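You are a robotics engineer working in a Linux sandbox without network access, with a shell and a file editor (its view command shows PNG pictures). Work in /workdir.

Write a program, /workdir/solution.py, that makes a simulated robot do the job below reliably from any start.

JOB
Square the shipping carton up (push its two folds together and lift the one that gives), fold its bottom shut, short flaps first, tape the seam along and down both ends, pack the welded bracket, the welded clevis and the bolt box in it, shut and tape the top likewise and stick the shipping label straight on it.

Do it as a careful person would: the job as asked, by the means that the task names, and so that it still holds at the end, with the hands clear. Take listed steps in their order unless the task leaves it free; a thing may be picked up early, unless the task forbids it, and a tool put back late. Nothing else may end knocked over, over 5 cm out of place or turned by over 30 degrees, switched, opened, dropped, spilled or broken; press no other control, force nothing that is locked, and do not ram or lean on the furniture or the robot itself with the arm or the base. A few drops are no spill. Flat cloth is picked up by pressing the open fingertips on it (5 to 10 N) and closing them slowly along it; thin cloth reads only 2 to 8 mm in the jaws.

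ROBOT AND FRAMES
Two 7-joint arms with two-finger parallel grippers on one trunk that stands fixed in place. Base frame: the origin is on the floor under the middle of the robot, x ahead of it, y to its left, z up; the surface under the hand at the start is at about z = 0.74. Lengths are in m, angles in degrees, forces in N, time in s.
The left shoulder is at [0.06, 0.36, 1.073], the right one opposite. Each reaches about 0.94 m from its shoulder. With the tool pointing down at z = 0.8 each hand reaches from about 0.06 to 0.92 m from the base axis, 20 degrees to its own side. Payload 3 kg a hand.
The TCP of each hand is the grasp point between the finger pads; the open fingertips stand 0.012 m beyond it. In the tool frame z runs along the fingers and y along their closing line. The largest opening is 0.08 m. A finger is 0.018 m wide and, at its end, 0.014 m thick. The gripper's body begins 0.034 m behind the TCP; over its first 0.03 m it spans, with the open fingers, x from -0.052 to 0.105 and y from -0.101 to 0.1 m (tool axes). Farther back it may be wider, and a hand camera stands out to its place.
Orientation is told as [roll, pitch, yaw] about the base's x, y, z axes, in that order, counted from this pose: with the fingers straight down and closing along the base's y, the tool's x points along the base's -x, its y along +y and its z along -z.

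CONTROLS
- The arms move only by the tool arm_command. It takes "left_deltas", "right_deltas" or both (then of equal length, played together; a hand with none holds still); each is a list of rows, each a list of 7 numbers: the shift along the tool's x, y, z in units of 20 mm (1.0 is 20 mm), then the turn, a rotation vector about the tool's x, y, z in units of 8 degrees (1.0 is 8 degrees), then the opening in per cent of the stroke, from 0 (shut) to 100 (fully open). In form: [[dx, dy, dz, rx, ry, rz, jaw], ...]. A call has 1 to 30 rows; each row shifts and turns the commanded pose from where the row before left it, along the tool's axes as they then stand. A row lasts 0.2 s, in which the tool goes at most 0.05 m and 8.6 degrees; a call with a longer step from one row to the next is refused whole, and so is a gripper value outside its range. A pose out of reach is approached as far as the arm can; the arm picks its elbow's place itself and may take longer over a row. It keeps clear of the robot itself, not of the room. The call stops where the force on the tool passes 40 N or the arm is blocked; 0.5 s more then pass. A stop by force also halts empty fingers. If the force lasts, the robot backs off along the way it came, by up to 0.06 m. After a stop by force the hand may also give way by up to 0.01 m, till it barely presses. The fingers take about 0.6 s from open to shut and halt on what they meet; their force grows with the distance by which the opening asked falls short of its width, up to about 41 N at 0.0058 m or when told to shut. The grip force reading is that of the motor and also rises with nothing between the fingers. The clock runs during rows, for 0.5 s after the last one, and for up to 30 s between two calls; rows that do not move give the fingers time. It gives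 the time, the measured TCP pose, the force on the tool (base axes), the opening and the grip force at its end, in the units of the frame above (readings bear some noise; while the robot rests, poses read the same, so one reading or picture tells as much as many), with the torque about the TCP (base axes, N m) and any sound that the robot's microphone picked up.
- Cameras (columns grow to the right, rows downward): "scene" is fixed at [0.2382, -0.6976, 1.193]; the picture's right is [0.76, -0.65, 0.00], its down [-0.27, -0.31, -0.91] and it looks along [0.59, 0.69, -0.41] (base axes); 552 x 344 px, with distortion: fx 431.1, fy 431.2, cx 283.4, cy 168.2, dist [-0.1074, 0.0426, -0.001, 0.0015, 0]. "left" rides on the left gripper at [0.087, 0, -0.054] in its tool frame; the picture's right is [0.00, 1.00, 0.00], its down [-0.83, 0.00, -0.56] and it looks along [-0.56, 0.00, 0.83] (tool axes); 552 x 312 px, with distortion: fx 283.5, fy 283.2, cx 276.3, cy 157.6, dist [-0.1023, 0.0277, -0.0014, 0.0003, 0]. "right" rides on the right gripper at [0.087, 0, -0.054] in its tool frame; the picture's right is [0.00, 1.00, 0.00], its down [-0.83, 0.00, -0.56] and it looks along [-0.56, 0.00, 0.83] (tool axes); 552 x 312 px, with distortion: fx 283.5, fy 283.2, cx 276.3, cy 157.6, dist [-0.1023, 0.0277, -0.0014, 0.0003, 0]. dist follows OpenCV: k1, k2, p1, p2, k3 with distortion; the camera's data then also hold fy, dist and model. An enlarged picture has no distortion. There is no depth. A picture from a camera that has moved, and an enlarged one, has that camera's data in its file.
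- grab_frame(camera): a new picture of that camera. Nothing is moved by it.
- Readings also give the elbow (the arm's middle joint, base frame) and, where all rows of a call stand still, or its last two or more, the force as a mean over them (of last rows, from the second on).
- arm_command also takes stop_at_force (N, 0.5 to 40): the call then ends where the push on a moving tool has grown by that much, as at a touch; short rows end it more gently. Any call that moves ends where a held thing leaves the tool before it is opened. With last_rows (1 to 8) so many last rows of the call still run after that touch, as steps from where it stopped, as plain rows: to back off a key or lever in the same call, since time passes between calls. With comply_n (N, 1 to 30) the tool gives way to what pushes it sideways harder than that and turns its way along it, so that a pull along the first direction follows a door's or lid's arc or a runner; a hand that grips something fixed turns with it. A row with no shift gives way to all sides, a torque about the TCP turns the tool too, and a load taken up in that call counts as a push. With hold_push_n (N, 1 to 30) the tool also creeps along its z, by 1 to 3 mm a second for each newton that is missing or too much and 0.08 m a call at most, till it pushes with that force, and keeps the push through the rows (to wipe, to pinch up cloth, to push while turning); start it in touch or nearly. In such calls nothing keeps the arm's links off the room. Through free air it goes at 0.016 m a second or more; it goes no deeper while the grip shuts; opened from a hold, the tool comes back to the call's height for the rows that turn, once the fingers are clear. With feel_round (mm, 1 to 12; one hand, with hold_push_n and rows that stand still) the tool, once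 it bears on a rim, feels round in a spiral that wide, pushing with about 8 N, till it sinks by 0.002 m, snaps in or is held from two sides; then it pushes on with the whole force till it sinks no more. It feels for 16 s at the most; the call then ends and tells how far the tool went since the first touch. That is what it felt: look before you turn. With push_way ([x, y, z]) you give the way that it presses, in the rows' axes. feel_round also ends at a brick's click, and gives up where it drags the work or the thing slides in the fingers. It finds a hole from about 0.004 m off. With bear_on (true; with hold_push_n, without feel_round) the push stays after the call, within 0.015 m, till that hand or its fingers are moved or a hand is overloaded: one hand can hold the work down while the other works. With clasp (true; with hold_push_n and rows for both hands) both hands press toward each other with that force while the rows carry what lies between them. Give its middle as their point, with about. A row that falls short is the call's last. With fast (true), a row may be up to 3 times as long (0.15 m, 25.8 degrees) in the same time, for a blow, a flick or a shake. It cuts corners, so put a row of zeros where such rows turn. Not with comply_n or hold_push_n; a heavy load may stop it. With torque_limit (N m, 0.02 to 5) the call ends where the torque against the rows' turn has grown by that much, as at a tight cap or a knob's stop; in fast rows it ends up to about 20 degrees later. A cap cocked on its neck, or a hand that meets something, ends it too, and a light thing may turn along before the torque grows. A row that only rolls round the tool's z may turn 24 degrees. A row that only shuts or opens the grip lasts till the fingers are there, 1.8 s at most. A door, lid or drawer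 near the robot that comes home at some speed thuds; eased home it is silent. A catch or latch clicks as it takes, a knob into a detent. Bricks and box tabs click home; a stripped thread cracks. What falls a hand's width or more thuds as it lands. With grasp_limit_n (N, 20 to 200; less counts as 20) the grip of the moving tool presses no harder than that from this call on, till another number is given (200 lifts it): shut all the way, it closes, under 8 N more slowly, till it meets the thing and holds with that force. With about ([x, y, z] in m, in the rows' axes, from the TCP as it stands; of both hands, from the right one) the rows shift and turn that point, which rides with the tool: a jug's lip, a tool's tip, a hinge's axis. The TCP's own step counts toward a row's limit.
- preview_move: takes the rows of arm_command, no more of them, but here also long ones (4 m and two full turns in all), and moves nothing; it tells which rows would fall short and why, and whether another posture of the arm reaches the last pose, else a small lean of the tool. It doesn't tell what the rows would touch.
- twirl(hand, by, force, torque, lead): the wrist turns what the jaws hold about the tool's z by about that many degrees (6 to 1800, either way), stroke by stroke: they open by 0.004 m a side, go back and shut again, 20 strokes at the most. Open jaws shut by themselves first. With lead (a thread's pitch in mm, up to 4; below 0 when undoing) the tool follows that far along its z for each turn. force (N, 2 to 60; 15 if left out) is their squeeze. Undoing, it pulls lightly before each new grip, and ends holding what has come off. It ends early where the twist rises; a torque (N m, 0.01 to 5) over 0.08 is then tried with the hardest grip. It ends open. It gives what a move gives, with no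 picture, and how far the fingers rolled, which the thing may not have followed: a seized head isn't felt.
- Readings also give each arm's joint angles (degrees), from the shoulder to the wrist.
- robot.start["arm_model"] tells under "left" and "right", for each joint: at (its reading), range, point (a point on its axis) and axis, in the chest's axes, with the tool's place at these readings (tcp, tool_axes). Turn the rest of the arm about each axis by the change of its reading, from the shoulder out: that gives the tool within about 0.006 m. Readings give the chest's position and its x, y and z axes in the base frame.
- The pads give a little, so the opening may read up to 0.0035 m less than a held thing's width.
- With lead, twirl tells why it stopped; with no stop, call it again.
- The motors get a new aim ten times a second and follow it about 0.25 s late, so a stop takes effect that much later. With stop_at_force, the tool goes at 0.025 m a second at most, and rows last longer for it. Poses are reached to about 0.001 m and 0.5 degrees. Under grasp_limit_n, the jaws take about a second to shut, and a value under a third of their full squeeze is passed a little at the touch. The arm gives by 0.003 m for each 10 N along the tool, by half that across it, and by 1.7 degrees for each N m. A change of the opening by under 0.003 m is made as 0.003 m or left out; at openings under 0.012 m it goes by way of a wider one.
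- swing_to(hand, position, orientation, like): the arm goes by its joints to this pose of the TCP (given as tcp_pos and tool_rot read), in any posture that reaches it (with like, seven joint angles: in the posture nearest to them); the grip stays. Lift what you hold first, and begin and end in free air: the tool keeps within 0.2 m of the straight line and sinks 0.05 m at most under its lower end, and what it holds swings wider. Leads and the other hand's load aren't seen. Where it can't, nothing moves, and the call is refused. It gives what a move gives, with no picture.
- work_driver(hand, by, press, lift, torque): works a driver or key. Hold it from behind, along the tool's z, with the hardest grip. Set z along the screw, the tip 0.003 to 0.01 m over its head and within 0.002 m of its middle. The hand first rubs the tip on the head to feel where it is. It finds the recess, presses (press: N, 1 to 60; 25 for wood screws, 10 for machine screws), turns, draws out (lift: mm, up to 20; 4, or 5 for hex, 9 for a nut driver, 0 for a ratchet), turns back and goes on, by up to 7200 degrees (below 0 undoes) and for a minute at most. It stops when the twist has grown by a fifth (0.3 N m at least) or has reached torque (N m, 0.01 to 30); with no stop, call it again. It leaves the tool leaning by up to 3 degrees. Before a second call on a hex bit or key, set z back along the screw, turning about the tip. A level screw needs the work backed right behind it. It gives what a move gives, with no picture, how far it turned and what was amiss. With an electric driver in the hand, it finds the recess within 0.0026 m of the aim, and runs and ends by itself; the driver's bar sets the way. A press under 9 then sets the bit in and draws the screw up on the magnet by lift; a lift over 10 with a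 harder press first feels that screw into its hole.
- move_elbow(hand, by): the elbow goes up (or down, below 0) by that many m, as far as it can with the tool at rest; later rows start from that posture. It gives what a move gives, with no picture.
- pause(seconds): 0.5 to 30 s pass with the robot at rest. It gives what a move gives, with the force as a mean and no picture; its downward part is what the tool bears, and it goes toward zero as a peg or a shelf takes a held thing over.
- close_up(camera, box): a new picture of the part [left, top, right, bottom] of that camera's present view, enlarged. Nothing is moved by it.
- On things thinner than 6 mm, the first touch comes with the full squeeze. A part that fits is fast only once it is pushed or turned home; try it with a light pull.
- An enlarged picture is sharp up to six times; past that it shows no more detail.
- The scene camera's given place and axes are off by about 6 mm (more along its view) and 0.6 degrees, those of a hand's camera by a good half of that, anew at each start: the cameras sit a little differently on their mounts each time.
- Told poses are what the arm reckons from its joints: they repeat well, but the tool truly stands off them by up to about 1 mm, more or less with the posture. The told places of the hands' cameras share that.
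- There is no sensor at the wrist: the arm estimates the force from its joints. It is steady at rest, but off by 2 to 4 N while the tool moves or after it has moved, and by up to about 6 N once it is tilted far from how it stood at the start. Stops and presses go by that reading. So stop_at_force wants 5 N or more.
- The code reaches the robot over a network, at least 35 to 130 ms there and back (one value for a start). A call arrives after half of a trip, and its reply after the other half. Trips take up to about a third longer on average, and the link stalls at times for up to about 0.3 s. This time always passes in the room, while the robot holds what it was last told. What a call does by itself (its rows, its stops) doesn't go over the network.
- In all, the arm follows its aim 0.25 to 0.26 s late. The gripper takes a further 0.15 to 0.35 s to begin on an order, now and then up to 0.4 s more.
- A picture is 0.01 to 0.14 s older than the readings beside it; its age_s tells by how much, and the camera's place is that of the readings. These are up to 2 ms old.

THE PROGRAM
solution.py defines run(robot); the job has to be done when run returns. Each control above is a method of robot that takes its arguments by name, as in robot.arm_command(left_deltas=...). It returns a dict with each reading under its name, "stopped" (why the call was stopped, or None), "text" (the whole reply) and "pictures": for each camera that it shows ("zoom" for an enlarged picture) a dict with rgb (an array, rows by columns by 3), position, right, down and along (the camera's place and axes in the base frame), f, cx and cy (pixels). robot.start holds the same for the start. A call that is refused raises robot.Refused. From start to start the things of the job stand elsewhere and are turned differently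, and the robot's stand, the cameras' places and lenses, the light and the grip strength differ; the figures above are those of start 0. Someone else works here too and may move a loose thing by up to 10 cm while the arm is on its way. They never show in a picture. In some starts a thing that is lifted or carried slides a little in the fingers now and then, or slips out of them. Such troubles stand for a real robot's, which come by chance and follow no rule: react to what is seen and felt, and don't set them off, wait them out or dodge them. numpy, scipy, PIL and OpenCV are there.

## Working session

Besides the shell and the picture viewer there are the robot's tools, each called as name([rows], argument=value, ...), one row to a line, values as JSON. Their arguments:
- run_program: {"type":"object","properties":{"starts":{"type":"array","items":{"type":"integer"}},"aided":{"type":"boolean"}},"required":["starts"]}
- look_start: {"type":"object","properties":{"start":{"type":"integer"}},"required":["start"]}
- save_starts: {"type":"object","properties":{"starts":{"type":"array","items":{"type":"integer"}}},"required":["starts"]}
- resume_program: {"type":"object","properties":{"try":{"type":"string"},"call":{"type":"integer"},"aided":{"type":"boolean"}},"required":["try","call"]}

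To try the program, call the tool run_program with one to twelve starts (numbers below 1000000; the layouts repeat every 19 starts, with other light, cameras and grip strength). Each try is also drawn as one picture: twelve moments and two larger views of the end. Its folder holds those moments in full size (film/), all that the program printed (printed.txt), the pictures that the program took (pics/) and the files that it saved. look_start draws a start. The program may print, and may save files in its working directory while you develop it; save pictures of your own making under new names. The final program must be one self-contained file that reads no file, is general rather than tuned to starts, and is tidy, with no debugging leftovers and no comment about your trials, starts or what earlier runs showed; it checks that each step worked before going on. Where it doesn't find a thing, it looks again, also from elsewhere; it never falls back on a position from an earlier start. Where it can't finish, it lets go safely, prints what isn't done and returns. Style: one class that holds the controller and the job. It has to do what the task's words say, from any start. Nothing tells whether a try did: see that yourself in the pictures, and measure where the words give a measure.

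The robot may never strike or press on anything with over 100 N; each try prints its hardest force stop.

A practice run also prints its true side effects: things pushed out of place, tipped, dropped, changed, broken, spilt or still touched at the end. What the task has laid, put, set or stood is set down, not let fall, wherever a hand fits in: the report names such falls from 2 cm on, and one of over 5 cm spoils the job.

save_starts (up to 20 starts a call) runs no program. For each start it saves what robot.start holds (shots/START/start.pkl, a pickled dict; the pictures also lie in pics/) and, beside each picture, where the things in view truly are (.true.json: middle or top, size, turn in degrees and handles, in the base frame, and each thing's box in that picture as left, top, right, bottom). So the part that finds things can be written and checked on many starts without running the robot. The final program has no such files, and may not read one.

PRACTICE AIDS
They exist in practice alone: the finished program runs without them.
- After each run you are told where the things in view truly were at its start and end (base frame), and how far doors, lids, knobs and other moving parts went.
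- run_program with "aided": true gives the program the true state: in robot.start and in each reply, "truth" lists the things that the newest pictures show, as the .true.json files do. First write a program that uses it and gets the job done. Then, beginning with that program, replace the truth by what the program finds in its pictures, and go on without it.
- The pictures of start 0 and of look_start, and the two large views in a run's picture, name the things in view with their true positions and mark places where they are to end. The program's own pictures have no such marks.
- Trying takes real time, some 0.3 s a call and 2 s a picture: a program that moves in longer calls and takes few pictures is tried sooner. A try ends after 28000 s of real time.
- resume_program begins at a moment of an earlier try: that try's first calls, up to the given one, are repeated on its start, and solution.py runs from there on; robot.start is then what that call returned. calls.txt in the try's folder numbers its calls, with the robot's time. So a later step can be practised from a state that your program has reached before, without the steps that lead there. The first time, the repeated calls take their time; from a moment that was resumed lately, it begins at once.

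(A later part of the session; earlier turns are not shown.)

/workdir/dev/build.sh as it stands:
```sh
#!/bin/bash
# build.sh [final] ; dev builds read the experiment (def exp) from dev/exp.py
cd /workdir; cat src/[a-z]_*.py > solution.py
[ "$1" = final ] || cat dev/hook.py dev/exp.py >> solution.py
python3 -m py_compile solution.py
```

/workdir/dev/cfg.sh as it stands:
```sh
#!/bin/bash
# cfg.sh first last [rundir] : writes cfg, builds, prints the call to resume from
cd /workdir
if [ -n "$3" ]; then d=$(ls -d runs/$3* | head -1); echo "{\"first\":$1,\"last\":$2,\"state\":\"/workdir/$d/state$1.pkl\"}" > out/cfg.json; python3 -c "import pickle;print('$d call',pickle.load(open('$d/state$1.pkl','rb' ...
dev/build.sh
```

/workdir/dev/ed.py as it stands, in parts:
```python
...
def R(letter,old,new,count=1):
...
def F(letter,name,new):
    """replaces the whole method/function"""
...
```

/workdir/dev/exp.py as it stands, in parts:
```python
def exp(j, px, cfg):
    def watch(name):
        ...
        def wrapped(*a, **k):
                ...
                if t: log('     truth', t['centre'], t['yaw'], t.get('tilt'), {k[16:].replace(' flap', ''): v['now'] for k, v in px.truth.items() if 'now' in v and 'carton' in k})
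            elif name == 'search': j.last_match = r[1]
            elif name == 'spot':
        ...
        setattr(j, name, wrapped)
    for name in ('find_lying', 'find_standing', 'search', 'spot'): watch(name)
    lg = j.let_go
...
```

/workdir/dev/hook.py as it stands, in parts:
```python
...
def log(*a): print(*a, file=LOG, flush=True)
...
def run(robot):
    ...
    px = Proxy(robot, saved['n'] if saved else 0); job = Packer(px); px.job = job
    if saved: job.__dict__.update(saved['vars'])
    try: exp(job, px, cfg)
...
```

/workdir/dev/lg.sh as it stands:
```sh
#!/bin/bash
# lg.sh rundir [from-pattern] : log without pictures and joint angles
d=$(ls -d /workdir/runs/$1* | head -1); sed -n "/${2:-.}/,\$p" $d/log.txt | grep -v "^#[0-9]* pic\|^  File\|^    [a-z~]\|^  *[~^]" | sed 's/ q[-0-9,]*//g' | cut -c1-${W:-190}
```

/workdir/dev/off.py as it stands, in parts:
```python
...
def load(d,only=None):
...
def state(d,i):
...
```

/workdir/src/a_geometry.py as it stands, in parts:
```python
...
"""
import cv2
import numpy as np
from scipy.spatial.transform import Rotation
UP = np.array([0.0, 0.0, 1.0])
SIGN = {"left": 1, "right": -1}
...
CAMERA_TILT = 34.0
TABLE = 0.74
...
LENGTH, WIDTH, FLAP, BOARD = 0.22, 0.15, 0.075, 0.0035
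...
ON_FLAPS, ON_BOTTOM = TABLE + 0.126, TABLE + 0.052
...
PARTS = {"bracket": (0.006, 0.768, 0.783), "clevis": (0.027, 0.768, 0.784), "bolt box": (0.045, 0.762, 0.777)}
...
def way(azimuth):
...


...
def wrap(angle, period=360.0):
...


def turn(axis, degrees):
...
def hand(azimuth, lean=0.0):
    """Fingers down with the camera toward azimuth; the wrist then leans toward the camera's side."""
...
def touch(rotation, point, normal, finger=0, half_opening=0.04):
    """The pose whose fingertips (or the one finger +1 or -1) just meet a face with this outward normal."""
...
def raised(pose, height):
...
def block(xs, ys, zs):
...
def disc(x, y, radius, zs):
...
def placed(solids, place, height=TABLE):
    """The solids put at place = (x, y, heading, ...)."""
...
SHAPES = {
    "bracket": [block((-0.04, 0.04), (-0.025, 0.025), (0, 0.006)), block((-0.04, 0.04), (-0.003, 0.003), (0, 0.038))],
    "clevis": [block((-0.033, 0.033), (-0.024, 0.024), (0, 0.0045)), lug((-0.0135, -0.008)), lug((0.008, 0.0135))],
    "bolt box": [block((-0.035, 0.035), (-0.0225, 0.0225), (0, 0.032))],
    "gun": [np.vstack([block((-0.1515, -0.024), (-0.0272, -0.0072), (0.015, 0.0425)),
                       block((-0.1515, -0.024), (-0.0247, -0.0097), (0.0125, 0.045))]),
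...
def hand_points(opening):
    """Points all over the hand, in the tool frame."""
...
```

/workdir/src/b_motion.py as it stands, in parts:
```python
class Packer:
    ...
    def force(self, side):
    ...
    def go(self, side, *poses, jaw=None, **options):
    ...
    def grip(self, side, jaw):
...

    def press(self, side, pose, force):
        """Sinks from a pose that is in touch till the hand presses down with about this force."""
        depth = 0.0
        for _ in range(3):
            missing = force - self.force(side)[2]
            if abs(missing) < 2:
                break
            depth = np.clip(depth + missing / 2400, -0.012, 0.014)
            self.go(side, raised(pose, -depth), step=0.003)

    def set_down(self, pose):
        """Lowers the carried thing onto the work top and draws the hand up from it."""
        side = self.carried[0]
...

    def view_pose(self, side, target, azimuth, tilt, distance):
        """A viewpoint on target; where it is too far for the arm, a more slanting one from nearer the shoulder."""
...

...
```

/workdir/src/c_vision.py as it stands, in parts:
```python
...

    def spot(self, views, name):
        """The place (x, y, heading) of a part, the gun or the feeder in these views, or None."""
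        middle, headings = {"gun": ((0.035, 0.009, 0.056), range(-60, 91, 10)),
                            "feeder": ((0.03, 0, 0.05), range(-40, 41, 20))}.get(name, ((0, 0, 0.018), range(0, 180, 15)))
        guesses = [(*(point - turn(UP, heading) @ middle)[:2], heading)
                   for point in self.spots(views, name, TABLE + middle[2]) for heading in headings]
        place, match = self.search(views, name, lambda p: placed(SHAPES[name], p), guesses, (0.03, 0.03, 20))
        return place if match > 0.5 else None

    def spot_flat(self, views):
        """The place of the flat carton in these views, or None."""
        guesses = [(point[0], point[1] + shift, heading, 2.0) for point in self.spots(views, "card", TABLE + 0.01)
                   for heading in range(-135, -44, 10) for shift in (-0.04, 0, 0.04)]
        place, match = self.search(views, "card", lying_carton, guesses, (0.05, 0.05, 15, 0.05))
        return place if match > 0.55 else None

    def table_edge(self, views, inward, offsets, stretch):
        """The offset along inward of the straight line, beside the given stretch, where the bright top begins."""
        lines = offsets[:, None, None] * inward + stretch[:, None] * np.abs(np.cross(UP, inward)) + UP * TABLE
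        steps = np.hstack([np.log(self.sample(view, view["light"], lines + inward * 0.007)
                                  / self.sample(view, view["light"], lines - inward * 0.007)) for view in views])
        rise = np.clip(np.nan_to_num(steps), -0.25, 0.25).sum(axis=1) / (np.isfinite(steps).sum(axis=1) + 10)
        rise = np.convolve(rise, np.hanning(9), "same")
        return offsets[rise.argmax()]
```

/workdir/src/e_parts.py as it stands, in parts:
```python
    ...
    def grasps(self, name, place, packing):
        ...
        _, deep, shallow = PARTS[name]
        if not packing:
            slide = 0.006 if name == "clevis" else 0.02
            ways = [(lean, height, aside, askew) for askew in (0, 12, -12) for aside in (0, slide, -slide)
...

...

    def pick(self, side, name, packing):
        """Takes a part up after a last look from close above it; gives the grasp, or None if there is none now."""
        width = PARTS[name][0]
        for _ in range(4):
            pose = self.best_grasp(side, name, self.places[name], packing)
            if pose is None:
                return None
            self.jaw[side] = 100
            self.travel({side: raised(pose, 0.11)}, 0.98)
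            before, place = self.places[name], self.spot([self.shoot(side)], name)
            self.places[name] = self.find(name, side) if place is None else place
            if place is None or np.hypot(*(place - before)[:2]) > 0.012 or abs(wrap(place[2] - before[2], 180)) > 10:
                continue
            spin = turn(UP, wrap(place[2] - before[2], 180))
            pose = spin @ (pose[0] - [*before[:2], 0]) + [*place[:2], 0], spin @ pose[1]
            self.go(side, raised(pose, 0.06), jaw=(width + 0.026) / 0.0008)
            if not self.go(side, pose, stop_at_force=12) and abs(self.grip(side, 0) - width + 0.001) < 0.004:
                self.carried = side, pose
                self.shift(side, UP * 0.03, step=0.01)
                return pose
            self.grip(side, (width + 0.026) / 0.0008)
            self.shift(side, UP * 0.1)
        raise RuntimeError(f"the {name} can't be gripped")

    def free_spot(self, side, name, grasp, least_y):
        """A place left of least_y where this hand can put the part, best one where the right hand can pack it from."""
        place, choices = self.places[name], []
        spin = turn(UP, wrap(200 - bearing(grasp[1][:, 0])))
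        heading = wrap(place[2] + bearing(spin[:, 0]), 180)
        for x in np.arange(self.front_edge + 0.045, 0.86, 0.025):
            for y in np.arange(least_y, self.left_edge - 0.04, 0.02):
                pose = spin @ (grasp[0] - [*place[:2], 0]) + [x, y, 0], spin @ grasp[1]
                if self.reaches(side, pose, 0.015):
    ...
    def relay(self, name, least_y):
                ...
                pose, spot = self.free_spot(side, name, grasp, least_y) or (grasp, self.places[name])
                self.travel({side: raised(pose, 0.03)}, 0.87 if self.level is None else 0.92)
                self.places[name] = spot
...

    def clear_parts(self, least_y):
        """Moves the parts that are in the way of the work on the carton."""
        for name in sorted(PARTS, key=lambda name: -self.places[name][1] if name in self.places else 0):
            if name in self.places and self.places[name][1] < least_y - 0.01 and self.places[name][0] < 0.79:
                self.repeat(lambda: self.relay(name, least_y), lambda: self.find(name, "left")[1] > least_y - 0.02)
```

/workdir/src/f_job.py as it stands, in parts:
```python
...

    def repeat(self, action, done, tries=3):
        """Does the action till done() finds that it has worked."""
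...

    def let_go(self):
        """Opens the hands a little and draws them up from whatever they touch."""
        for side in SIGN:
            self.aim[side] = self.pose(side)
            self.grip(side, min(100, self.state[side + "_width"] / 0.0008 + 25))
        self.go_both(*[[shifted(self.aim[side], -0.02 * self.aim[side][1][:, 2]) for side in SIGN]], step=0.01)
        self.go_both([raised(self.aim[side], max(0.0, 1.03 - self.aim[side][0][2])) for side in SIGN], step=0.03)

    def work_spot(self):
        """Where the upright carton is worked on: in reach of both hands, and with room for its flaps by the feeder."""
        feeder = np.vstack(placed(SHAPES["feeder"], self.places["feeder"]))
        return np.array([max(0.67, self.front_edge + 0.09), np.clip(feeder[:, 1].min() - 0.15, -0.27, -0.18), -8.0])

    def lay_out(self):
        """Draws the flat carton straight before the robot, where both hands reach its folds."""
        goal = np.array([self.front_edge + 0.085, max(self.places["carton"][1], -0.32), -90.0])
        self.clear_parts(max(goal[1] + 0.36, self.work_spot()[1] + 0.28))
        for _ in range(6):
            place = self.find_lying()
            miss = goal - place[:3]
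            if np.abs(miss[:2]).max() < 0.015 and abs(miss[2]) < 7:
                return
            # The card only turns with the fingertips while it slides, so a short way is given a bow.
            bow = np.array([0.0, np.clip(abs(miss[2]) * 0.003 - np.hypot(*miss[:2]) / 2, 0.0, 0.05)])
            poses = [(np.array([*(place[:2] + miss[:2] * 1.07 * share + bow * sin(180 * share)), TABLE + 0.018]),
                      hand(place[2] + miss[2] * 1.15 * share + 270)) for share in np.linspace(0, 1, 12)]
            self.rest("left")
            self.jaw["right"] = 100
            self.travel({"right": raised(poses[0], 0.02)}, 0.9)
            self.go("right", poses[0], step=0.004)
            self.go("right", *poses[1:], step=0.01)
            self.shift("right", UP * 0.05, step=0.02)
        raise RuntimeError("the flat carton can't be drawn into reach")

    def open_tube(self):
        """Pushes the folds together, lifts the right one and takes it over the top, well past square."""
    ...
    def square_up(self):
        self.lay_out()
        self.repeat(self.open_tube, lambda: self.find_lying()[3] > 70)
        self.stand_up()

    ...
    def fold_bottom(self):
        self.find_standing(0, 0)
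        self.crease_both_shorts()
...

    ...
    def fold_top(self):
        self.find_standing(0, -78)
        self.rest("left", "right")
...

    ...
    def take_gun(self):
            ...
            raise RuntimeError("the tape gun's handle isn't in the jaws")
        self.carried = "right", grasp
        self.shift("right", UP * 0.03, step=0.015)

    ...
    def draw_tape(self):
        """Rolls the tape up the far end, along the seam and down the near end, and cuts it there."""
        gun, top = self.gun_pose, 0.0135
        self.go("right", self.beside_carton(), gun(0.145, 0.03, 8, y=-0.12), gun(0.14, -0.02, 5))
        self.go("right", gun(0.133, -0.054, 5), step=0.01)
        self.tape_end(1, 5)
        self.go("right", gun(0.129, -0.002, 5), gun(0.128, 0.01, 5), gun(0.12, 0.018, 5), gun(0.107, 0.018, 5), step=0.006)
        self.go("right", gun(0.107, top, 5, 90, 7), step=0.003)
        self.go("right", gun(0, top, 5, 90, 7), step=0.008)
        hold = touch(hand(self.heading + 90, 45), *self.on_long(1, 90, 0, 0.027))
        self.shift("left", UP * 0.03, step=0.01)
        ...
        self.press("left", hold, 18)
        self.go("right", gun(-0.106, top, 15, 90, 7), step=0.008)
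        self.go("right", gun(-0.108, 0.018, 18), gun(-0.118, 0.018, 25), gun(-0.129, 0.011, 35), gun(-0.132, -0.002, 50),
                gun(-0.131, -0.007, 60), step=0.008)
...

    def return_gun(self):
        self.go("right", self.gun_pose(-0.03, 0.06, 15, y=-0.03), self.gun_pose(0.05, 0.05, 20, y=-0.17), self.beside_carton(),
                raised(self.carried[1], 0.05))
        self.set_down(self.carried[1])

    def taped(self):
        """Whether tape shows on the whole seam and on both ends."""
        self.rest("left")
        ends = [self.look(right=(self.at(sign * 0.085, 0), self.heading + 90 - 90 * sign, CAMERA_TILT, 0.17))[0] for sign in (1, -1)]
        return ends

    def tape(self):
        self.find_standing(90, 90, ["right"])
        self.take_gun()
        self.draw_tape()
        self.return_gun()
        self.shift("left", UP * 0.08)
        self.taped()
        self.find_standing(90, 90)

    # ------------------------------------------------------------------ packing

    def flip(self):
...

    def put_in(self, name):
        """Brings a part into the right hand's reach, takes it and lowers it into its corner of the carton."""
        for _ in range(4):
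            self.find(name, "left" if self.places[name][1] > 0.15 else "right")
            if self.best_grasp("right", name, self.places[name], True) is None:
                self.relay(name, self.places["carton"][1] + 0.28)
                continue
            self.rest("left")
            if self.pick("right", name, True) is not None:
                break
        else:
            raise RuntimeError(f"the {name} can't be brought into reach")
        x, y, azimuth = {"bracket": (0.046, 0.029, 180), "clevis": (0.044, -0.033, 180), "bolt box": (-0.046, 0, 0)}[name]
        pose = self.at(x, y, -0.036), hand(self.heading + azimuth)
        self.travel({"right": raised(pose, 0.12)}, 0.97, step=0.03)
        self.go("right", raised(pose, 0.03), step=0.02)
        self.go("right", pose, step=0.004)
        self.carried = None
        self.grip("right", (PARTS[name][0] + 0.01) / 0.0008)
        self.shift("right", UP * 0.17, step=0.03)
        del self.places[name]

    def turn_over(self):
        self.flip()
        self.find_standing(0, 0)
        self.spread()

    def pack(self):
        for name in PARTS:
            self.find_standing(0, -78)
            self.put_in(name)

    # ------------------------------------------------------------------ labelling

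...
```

View /workdir/out/a.png

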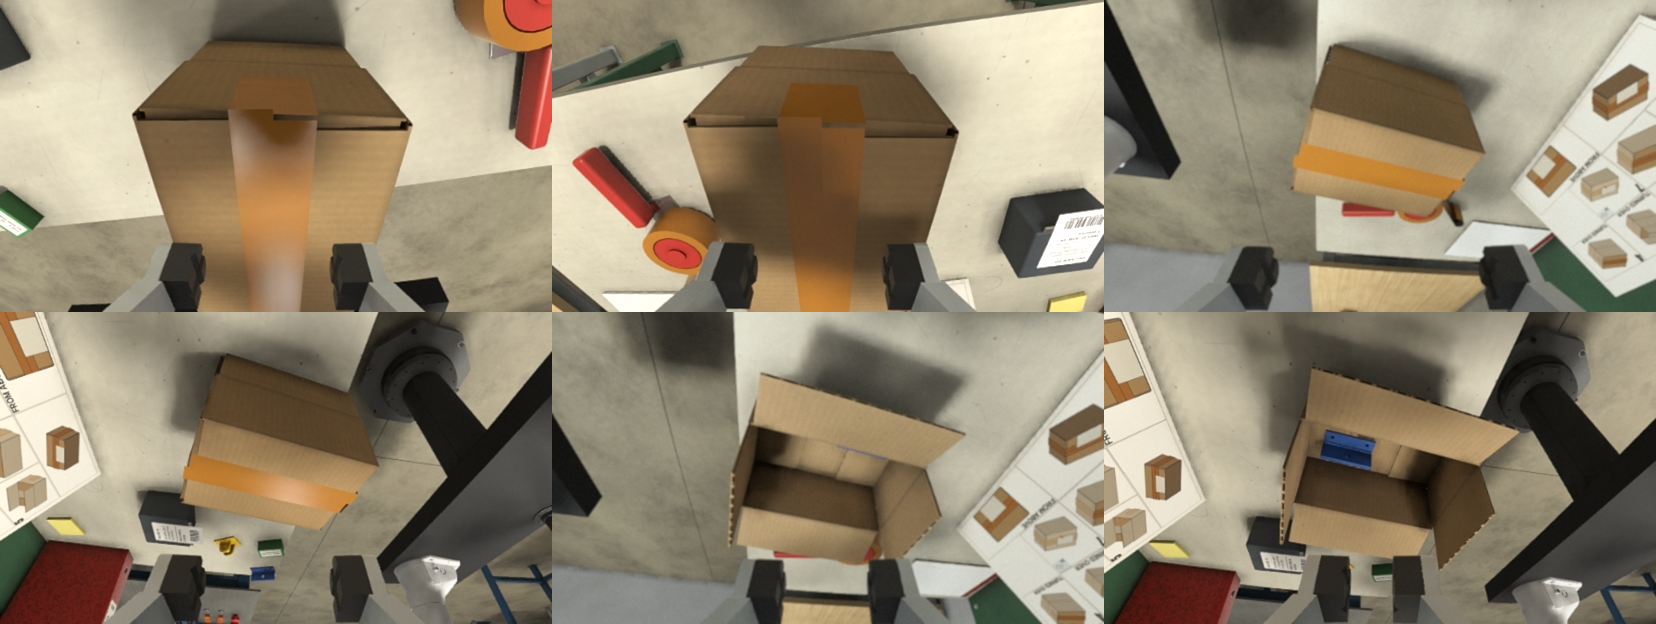

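```bash
cd /workdir; cat > out/t.py <<'E'
exec(open('/workdir/dev/off.py').read())
j,V=load('069',[0,1,3,4,5,6]); j.level=ON_FLAPS; j.places['carton']=np.array([0.6466,-0.1819,-9.428,87.2])
np.set_printoptions(precision=2)
track=[(.1135,h) for h in (-.055,-.045,-.035,-.025,-.015)]+[(x,.0035) for x in np.linspace(.1,-.1,11)]+[(-.1135,h) for h in (-.015,-.025,-.035,-.045,-.055)]
for i in (0,3,4,5,6):
    v=V[i]; P=np.array([[j.at(x,y,h) for y in (-.04,-.012,.012,.04)] for x,h in track])
    t=np.stack([j.sample(v,v['tint'][...,k],P) for k in (0,1)],-1)
    d=t[:,1:3].mean(1)-t[:,[0,3]].mean(1)
    print(i,'r',d[:,0]); print(i,'b',d[:,1])
E
python3 out/t.py
```

```text
0 r [ 0.   -0.01 -0.01 -0.02 -0.03  0.   -0.   -0.    0.   -0.   -0.    0.01   nan   nan   nan   nan   nan   nan   nan   nan   nan]
0 b [ 0.    0.02  0.02  0.03  0.03  0.    0.   -0.    0.01  0.01 -0.   -0.01   nan   nan   nan   nan   nan   nan   nan   nan   nan]
3 r [ 0.12  0.12  0.12  0.13  0.13  0.09  0.08  0.13  0.14   nan   nan   nan -0.06 -0.06 -0.04   nan -0.06 -0.07 -0.07 -0.07 -0.04]
3 b [-0.12 -0.1  -0.1  -0.1  -0.1  -0.06 -0.01 -0.15 -0.18   nan   nan   nan  0.19  0.2   0.18   nan  0.2   0.22  0.22  0.21  0.18]
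4 r [0.19 0.19 0.19 0.2   nan  nan  nan 0.2  0.19 0.18 0.14 0.14 0.14 0.13 0.14 0.16 0.22 0.22 0.22 0.21 0.18]
4 b [-0.3  -0.37 -0.41 -0.44   nan   nan   nan -0.44 -0.39 -0.27 -0.14 -0.12 -0.11 -0.12 -0.15 -0.18 -0.57 -0.57 -0.53 -0.52 -0.41]
5 r [-0.12 -0.1  -0.05 -0.    0.02  0.2   0.2   0.2   0.21  0.21  0.21  0.21  0.21  0.2   0.2   0.2  -0.04 -0.06 -0.05 -0.04 -0.05]
5 b [ 0.27  0.25  0.16 -0.01 -0.1  -0.51 -0.51 -0.51 -0.54 -0.55 -0.57 -0.58 -0.57 -0.55 -0.54 -0.55  0.15  0.21  0.12  0.08  0.08]
6 r [-0.06 -0.06 -0.07 -0.07 -0.06  0.21  0.21  0.2   0.19  0.15  0.08  0.04  0.06  0.11  0.16  0.19  0.03  0.01 -0.05 -0.09 -0.11]
6 b [ 0.15  0.12  0.17  0.23  0.14 -0.52 -0.53 -0.49 -0.39 -0.22 -0.02  0.08  0.03 -0.11 -0.29 -0.43 -0.08 -0.03  0.11  0.15  0.18]
```

```bash
cd /workdir/dev; python3 - <<'E'
from ed import *
R('a','import cv2\n','from contextlib import suppress\n\nimport cv2\n')
R('b','        self.carried = None\n\n','        self.carried = None\n        self.tipped = set()\n\n')
F('b','press','''
    def press(self, side, pose, force):
        """Sinks from a pose that is in touch till the hand presses down with about this force; gives the depth."""
        depth = 0.0
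        for _ in range(3):
            missing = force - self.force(side)[2]
            if abs(missing) < 2:
                break
            depth = np.clip(depth + missing / 2800, -0.012, 0.014)
            self.go(side, raised(pose, -depth), step=0.003)
        return depth
''')
R('b','''    def view_pose(self''','''    def let_go(self):
        """Puts back what is still carried, opens the hands a little and draws them up from whatever they touch."""
        self.state = self.robot.pause(seconds=0.8)
        self.aim = {side: self.pose(side) for side in SIGN}
        if self.carried:
            side, name, grasp = self.carried
            with suppress(RuntimeError):
                if self.state[side + "_width"] > 0.002:
                    self.shift(side, UP * max(0.03, 1.05 + 0.1 * (name == "gun") - self.aim[side][0][2]), step=0.02)
                    self.travel({side: raised(grasp, 0.05)}, step=0.03)
                    self.set_down(grasp)
            if self.carried:
                self.places[name], self.carried = np.array([*self.pose(side)[0][:2], self.places[name][2]]), None
        for side in SIGN:
            with suppress(RuntimeError):
                self.grip(side, min(100, self.state[side + "_width"] / 0.0008 + 25))
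        for side in SIGN:
            with suppress(RuntimeError):
                self.shift(side, -0.02 * self.aim[side][1][:, 2], step=0.01)
                self.shift(side, UP * max(0.0, 1.03 - self.aim[side][0][2]), step=0.03)

    def repeat(self, action, done, tries=4):
        """Does the action till done() finds that it has worked."""
        reason = "it has no effect"
        for _ in range(tries):
            try:
                action()
            except RuntimeError as trouble:
                reason = str(trouble)
                self.let_go()
            if done():
                return
        raise RuntimeError(reason)

    def view_pose(self''')
s=open('/workdir/src/f_job.py').read(); a=s.index('    def repeat('); b=s.index('    def work_spot(')
open('/workdir/src/f_job.py','w').write(s[:a]+s[b:])
R('f','self.carried = "right", grasp','self.carried = "right", "gun", grasp')
R('f','raised(self.carried[1], 0.05))\n        self.set_down(self.carried[1])','raised(self.carried[2], 0.05))\n        self.set_down(self.carried[2])')
R('f','''        gun, top = self.gun_pose, 0.0135
''','''        gun = self.gun_pose
''')
R('f','''gun(0.128, 0.01, 5), gun(0.12, 0.018, 5), gun(0.107, 0.018, 5), step=0.006)
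        self.go("right", gun(0.107, top, 5, 90, 7), step=0.003)
        self.go("right", gun(0, top, 5, 90, 7), step=0.008)
''','''gun(0.129, 0.012, 5), gun(0.122, 0.021, 5), gun(0.106, 0.021, 5), step=0.006)
        self.go("right", gun(0.106, 0.014, 5), step=0.003)
        top = 0.014 - self.press("right", self.aim["right"], 5)
        self.go("right", gun(0, top, 5), step=0.008)
''')
R('f','''        self.go("right", gun(-0.106, top, 15, 90, 7), step=0.008)
        self.go("right", gun(-0.108, 0.018, 18), gun(-0.118, 0.018, 25), gun(-0.129, 0.011, 35), gun(-0.132, -0.002, 50),''',
'''        self.go("right", gun(-0.106, top, 10), step=0.008)
        self.go("right", gun(-0.108, 0.02, 14), gun(-0.12, 0.02, 25), gun(-0.131, 0.012, 35), gun(-0.133, -0.002, 50),''')
F('f','taped','''
    def taped(self):
        """Whether tape shows all along the seam and down both ends."""
        self.find_standing(90, 90, 35)
        views = self.view_standing(0, SIGN)
        self.rest("left")
        for sign in (1, -1):
            views += self.look(right=(self.at(sign * 0.085, 0), self.heading + 90 - 90 * sign, CAMERA_TILT, 0.17))
        track = [(x, BOARD, UP) for x in np.linspace(-0.095, 0.095, 14)]
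        track += [(sign * (LENGTH / 2 + BOARD), h, sign * way(self.heading)) for sign in (1, -1) for h in (-0.016, -0.03, -0.044)]
        for x, h, outward in track:
            points = np.array([self.at(x, y, h) for y in (-0.04, -0.012, 0.012, 0.04)])
            if not any(self.sample(view, view["tint"][..., 0], points) @ [-0.5, 0.5, 0.5, -0.5] > 0.06
                       for view in views if (view["origin"] - points[0]) @ outward > 0.02):
                return False
        return True
''')
F('f','tape','''
    def tape_once(self):
        if np.linalg.norm(self.aim["left"][0] - self.at(-0.075, 0)) > 0.05:
            self.restore_gun()
            self.find_standing(87, 35, 90)
            self.catch_longs()
            self.hold_longs()
        self.find_standing(90, 90, sides=["right"])
        self.take_gun()
        self.draw_tape()
        self.return_gun()
        self.shift("left", UP * 0.08)

    def restore_gun(self):
        self.find("gun", "right")

    def tape(self):
        self.repeat(self.tape_once, self.taped, 5)
        self.restore_gun()
''')
F('d','find_standing','''
    def view_standing(self, slant, sides):
        return self.look(**{side: (self.at(0, 0, -0.03), 190 - 90 * SIGN[side] + slant, 45, 0.4) for side in sides})

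    def find_standing(self, shorts, *longs, sides=SIGN):
        """Notes the place of the upright carton, whose flaps should stand about at these angles; gives their angles."""
        x, y, heading = self.places["carton"][:3]
        guesses = [(x + dx, y + dy, heading + turned, 90, shorts, angle, shorts, angle) for angle in longs
                   for dx in (0, -0.05, 0.05) for dy in (0, -0.05, 0.05) for turned in (0, -20, 20)]
        views = []
        for slant in (0, 35, -35):
            views += self.view_standing(slant, sides)
            values, match = self.search(views, "card", self.standing_carton, guesses, (0.03, 0.03, 10, 4, 15, 15, 15, 15))
            if match > 0.65 and len(views) > 1:
                self.places["carton"] = values[:4]
                return values[4:]
        raise RuntimeError("the upright carton can't be made out")
''')
F('c','spot','''
    def spot(self, views, name):
        """The place (x, y, heading) of a part, the gun or the feeder in these views, or None."""
        middle, headings = {"gun": ((0.035, 0.009, 0.056), range(-180, 180, 10)),
                            "feeder": ((0.03, 0, 0.05), range(-40, 41, 20))}.get(name, ((0, 0, 0.018), range(0, 180, 15)))
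        guesses = [(*(point - turn(UP, heading) @ middle)[:2], heading)
                   for point in self.spots(views, name, TABLE + middle[2]) for heading in headings]
        place, match = self.search(views, name, lambda p: placed(SHAPES[name], p), guesses, (0.03, 0.03, 20))
        self.tipped.discard(name)
        if name in PARTS and name in self.places and match < 0.68:
            return self.spot_tipped(views, name)
        return place if match > 0.5 else None

    def spot_tipped(self, views, name):
        """The middle and the long way of a part that shows whole near its last place but doesn't stand upright."""
        for view in views:
            for outline in self.blobs(self.colour(view, name) * view["open"])[:3]:
                points = np.float32([self.ground(view, pixel, TABLE + 0.02)[:2] for pixel in outline[:, 0]])
                middle, size, heading = cv2.minAreaRect(points)
                if 0.04 < max(size) < 0.13 and min(size) > 0.02 and np.hypot(*(middle - self.places[name][:2])) < 0.25:
                    self.tipped.add(name)
                    return np.array([*middle, heading + 90 * (size[0] < size[1])])
        return None
''')
F('e','room','''
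    def opening(self, name):
        return 0.08 if name in self.tipped else PARTS[name][0] + 0.026

    def room(self, side, pose, name):
        """The clearance of a hand that is opened for the named part, at that pose and on its way there."""
        if not self.reaches(side, pose, 0.004):
            return -1.0
        points = hand_points(self.opening(name)) @ pose[1].T + pose[0]
        return min(points[:, 2].min() - TABLE, *(self.clearance(points + UP * height, name) for height in (0, 0.04, 0.08)))
''')
R('e','''        if not packing:
            slide''','''        if name in self.tipped:
            ways = [(0, 0.772, 0, askew) for askew in (0, 15, -15, 90)]
        elif not packing:
            slide''')
F('e','pick','''
    def pick(self, side, name, packing):
        """Takes a part up after a last look from close above it; gives the grasp, or None if there is none now."""
        for _ in range(5):
            pose = self.best_grasp(side, name, self.places[name], packing)
            if pose is None:
                return None
            self.jaw[side] = 100
            self.travel({side: raised(pose, 0.11)}, 0.98)
            before, tipped, place = self.places[name], name in self.tipped, self.spot([self.shoot(side)], name)
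            self.places[name] = self.find(name, side) if place is None else place
            if place is None or np.hypot(*(place - before)[:2]) > 0.012 or tipped != (name in self.tipped):
                continue
            spin = turn(UP, np.clip(wrap(place[2] - before[2], 180), -15, 15))
            pose = spin @ (pose[0] - [*before[:2], 0]) + [*place[:2], 0], spin @ pose[1]
            self.go(side, raised(pose, 0.06), jaw=self.opening(name) / 0.0008)
            if not self.go(side, pose, stop_at_force=12):
                width = self.grip(side, 0)
                if width > 0.003 if tipped else abs(width - PARTS[name][0] + 0.001) < 0.004:
                    self.carried = side, name, pose
                    self.shift(side, UP * 0.03, step=0.01)
                    return pose
            self.grip(side, self.opening(name) / 0.0008)
            self.shift(side, UP * 0.1)
        raise RuntimeError(f"the {name} can't be gripped")

    def carry_height(self, name, start, end):
        """The least height of the TCP at which the hand and the part in it pass over all things between two poses."""
        bulk = np.vstack([disc(0, 0, 0.055, [TABLE - start[0][2]]), *(hand_points(0.04)[::5] @ pose[1].T for pose in (start, end))])
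        points = (np.linspace(start[0], end[0], 12)[:, None] + bulk).reshape(-1, 3)
        return start[0][2] + next((lift for lift in (0.03, 0.06, 0.1) if self.clearance(points + UP * lift, name) > 0.012), 0.19)
''')
R('e','''raised(pose, 0.03)}, 0.87 if self.level is None else 0.92)''','''raised(pose, 0.03)}, self.carry_height(name, grasp, pose), step=0.035)''')
F('e','clear_parts','''
    def clear_parts(self, least_y):
        """Moves the parts that are in the way of the work on the carton, as far as a hand gets at them."""
        for name in sorted(PARTS, key=lambda name: -self.places[name][1] if name in self.places else 0):
            if name in self.places and self.places[name][1] < least_y - 0.01 and self.places[name][0] < 0.79:
                with suppress(RuntimeError):
                    self.repeat(lambda: self.relay(name, least_y), lambda: self.find(name, "left")[1] > least_y - 0.02)
''')
F('f','put_in','''
    def put_in(self, name):
        """Brings a part into the right hand's reach, takes it and lowers it into its corner of the carton."""
        self.find_standing(0, -75)
        for _ in range(4):
            self.find(name, "left" if self.places[name][1] > 0.15 else "right")
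            if self.best_grasp("right", name, self.places[name], True) is None:
                self.relay(name, self.places["carton"][1] + 0.28)
                continue
            self.rest("left")
            if self.pick("right", name, True) is not None:
                break
        else:
            raise RuntimeError(f"the {name} can't be brought into reach")
        x, y, azimuth = {"bracket": (0.046, 0.029, 180), "clevis": (0.044, -0.033, 180), "bolt box": (-0.046, 0, 0)}[name]
        width = self.state["right_width"]
        pose = self.at(x, np.sign(y) * min(abs(y), 0.047 - width / 2), -0.036), hand(self.heading + azimuth)
        self.travel({"right": raised(pose, 0.12)}, 0.945, step=0.035)
        self.go("right", raised(pose, 0.03), step=0.02)
        self.go("right", pose, step=0.004)
        self.carried = None
        self.grip("right", min(100, (width + 0.01) / 0.0008))
        self.shift("right", UP * 0.17, step=0.03)

    def packed(self, name):
        """Whether the part shows on the carton's floor."""
        self.rest("left")
        view, = self.look(right=(self.at(0, 0, -0.08), self.heading + 180, 8, 0.32))
        inside = self.paint(view, placed([block((-0.1, 0.1), (-0.06, 0.06), (0, 0.04))], self.places["carton"]))
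        return bool(self.blobs(self.colour(view, name) * inside))
''')
F('f','pack','''
    def pack(self):
        for name in PARTS:
            self.repeat(lambda: self.put_in(name), lambda: self.packed(name), 7)
            del self.places[name]
''')
R('f','self.find_standing(0, -78)','self.find_standing(0, -75)')
R('f','self.repeat(self.open_tube, lambda: self.find_lying()[3] > 70)','self.repeat(self.open_tube, lambda: self.find_lying()[3] > 70)')
E
cd /workdir; sed -i "s/if saved: job.__dict__.update(saved\['vars'\])/if saved: job.__dict__.update(saved['vars'])/" dev/hook.py; sed -i "s/    for name in ('find_lying', 'find_standing', 'search', 'spot'): watch(name)/    for name in ('find_lying', 'find_standing', 'search', 'spot', 'taped', 'packed'): watch(name)/; s/            elif name == 'search': j.last_match = r\[1\]/            elif name == 'search': j.last_match = r[1]\n            elif name in ('taped', 'packed'): log('  >>', name, a, r)/" dev/exp.py; dev/cfg.sh 5 8 069
```

```text
runs/069_start57 call 187
```

resume_program(try="069_start57", call=187, aided=true)

```text
start 57: the program ran to its end; ended at 393 s after 10 calls; force stops 3, the hardest at 40 N; side effects: none; picture: runs/070_start57/film.png
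truly, at the start (base frame, m): shipping carton middle [0.73, -0.075, 0.742], turned -90.0 degrees; welded bracket middle [0.712, 0.127, 0.759], turned -101.0 degrees; shipping carton inside top [0.685, -0.075, 0.818], turned -90.0 degrees; welded clevis middle [0.706, 0.284, 0.759], turned 32.0 degrees; bolt box middle [0.587, 0.106, 0.756], turned 147.0 degrees; shipping label middle [0.82, 0.14, 0.815], turned -90.0 degrees; shipping carton back bottom flap middle [0.641, -0.225, 0.751], turned to 0.0 degrees (shut 90.0, open 0.0); shipping carton front bottom flap middle [0.641, -0.075, 0.742], turned to 0.0 degrees (shut 90.0, open 0.0); shipping carton right bottom flap middle [0.645, -0.26, 0.744], turned to -0.0 degrees (shut 90.0, open 0.0); shipping carton left bottom flap middle [0.645, -0.04, 0.748], turned to 0.0 degrees (shut 90.0, open 0.0); shipping carton back wall middle [0.73, -0.225, 0.751], turned to 178.0 degrees (shut 90.0, open 0.0); shipping carton right wall middle [0.73, -0.26, 0.744], turned to 2.0 degrees (shut 90.0, open 0.0); shipping carton left wall middle [0.73, -0.04, 0.748], turned to 2.0 degrees (shut 90.0, open 0.0); shipping carton back top flap middle [0.819, -0.225, 0.751], turned to 0.0 degrees (shut 90.0, open 0.0); shipping carton front top flap middle [0.819, -0.075, 0.742], turned to 0.0 degrees (shut 90.0, open 0.0); shipping carton left top flap middle [0.815, -0.04, 0.748], turned to 0.0 degrees (shut 90.0, open 0.0)
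truly, at the end (base frame, m): shipping carton middle [0.783, -0.249, 0.866], turned -16.0 degrees; welded bracket middle [0.578, 0.45, 0.759], turned -160.0 degrees; welded clevis middle [0.706, 0.284, 0.759], turned 32.0 degrees; bolt box middle [0.58, 0.271, 0.756], turned -160.0 degrees; shipping carton left bottom flap middle [0.734, -0.154, 0.915], turned to 87.0 degrees (shut 90.0, open 0.0); shipping carton left wall middle [0.697, -0.144, 0.866], turned to 89.9 degrees (shut 90.0, open 0.0); shipping carton front bottom flap middle [0.792, -0.22, 0.941], turned to 50.9 degrees (shut 90.0, open 0.0); shipping carton left top flap middle [0.698, -0.144, 0.782], turned to 1.1 degrees (shut 90.0, open 0.0); shipping carton back bottom flap middle [0.818, -0.13, 0.941], turned to 51.5 degrees (shut 90.0, open 0.0); shipping carton front top flap middle [0.783, -0.249, 0.778], turned to -1.2 degrees (shut 90.0, open 0.0); shipping carton back wall middle [0.826, -0.101, 0.866], turned to 90.1 degrees (shut 90.0, open 0.0); red tape gun middle [0.739, -0.448, 0.769], turned 5.0 degrees
truly, parts that move: shipping carton back bottom flap turns from 90 (shut) to 0 (open) degrees: 0 at the start, 0 to 90.3 on the way, 51.5 at the end; shipping carton front bottom flap turns from 90 (shut) to 0 (open) degrees: 0 at the start, 0 to 90.2 on the way, 50.9 at the end; shipping carton right bottom flap turns from 90 (shut) to 0 (open) degrees: -0 at the start, -0 to -0 on the way, -0 at the end; shipping carton left bottom flap turns from 90 (shut) to 0 (open) degrees: 0 at the start, 0 to 90 on the way, 87 at the end; shipping carton back wall turns from 90 (shut) to 0 (open) degrees: 178 at the start, 90.1 to 178 on the way, 90.1 at the end; shipping carton right wall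 turns from 90 (shut) to 0 (open) degrees: 2 at the start, 2 to 2 on the way, 2 at the end; shipping carton left wall turns from 90 (shut) to 0 (open) degrees: 2 at the start, 2 to 89.9 on the way, 89.9 at the end; shipping carton back top flap turns from 90 (shut) to 0 (open) degrees: 0 at the start, 0 to 0 on the way, 0 at the end
RuntimeError: a pose is out of reach
```

```bash
cd /workdir; W=150 dev/lg.sh 070 | grep "!!\|>>\|====\|Error" | head -70
```

```text
==== step 5 pack the parts after call 187 {'carton': [0.672, -0.181, -8.579, 92.384], 'gun': [0.744, -0.456, 9.922], 'feeder': [0.82, 0.14, 0.139], 'b
#188 377 look/travel L 270,-322,1226 F1,-2,-1 w64.0 R 592,-272,914 F3,-0,4 w64.3 !! right hand out of reach, approached as far as the arm can: row 1 (
  !! LET GO sh) for side, wish in wishes.items()}, height)
RuntimeError: a pose is out of reach
#194 384 let_go/let_go R 586,-266,917 F2,-1,3 w80.0 !! right hand out of reach, approached as far as the arm can: row 2 (row 2: joint 5, 6 at its end 
#197 393 look/travel R 586,-268,973 F2,-0,1 w80.0 !! right hand out of reach, approached as far as the arm can: row 2 (row 2: joint 5, 6 at its end (1
RuntimeError: a pose is out of reach
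```

```bash
cd /workdir; sed -n 120,135p runs/070_start57/calls.txt | cut -c1-150; echo; sed -n 120,135p runs/069_start57/calls.txt | cut -c1-150; wc -l runs/070_start57/calls.txt
```

```text
120 231.8 s arm_command
121 231.9 s grab_frame
122 235.4 s arm_command
123 235.5 s grab_frame
124 239.9 s arm_command
125 242.9 s arm_command
126 244.3 s arm_command
127 245.5 s arm_command
128 246.9 s arm_command
129 248.3 s arm_command
130 250.7 s arm_command
131 253.5 s arm_command
132 256.4 s arm_command
133 259.2 s arm_command
134 262.0 s arm_command
135 263.2 s arm_command

120 231.8 s arm_command
121 231.9 s grab_frame
122 235.4 s arm_command
123 235.5 s grab_frame
124 239.9 s arm_command
125 242.9 s arm_command
126 244.3 s arm_command
127 245.5 s arm_command
128 250.5 s arm_command
129 251.9 s arm_command
130 254.3 s arm_command
131 257.1 s arm_command
132 259.9 s arm_command
133 262.8 s arm_command
134 265.7 s arm_command
135 266.9 s arm_command
197 runs/070_start57/calls.txt
```

View /workdir/runs/070_start57/film.png

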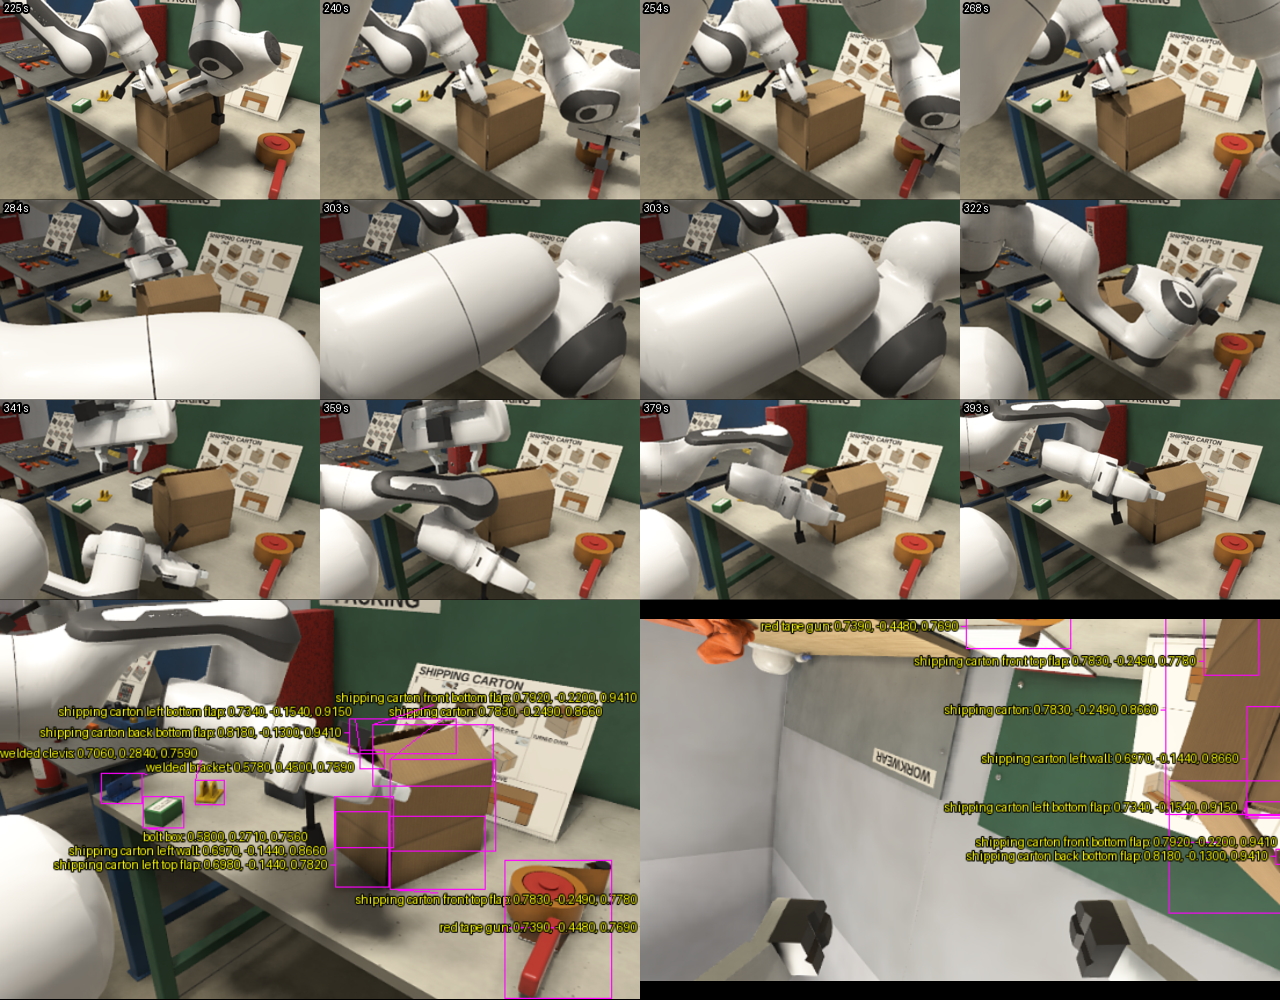

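```bash
cd /workdir; dev/cfg.sh 0 8
cat > dev/sum.sh <<'E'
#!/bin/bash
# sum.sh runprefix : steps, troubles and checks of each try
for d in /workdir/runs/$1*; do echo "#### $(basename $d) grip $(grep -o 'g[0-9][0-9]' $d/log.txt | sort | tail -1) | $(grep '^====' $d/log.txt | sed 's/==== step \([0-9]\).*after call \([0-9]*\).*/\1:\2/; s/==== end after call/end/' | tr '\n' ' ')"
grep "!! [^hL]\|!! heard.*\(stop\|thud\|leant\)\|Error\|REFUSED\|>> \(taped\|packed\).*False\|^  ##" $d/log.txt | grep -v "set_down.*changed by\|flip.*changed by" | sed 's/ q[-0-9,]*//g; s/; the commanded.*//' | cut -c1-${W:-210} | head -${N:-14}; done
E
chmod +x dev/sum.sh
```

```text
(no output)
```

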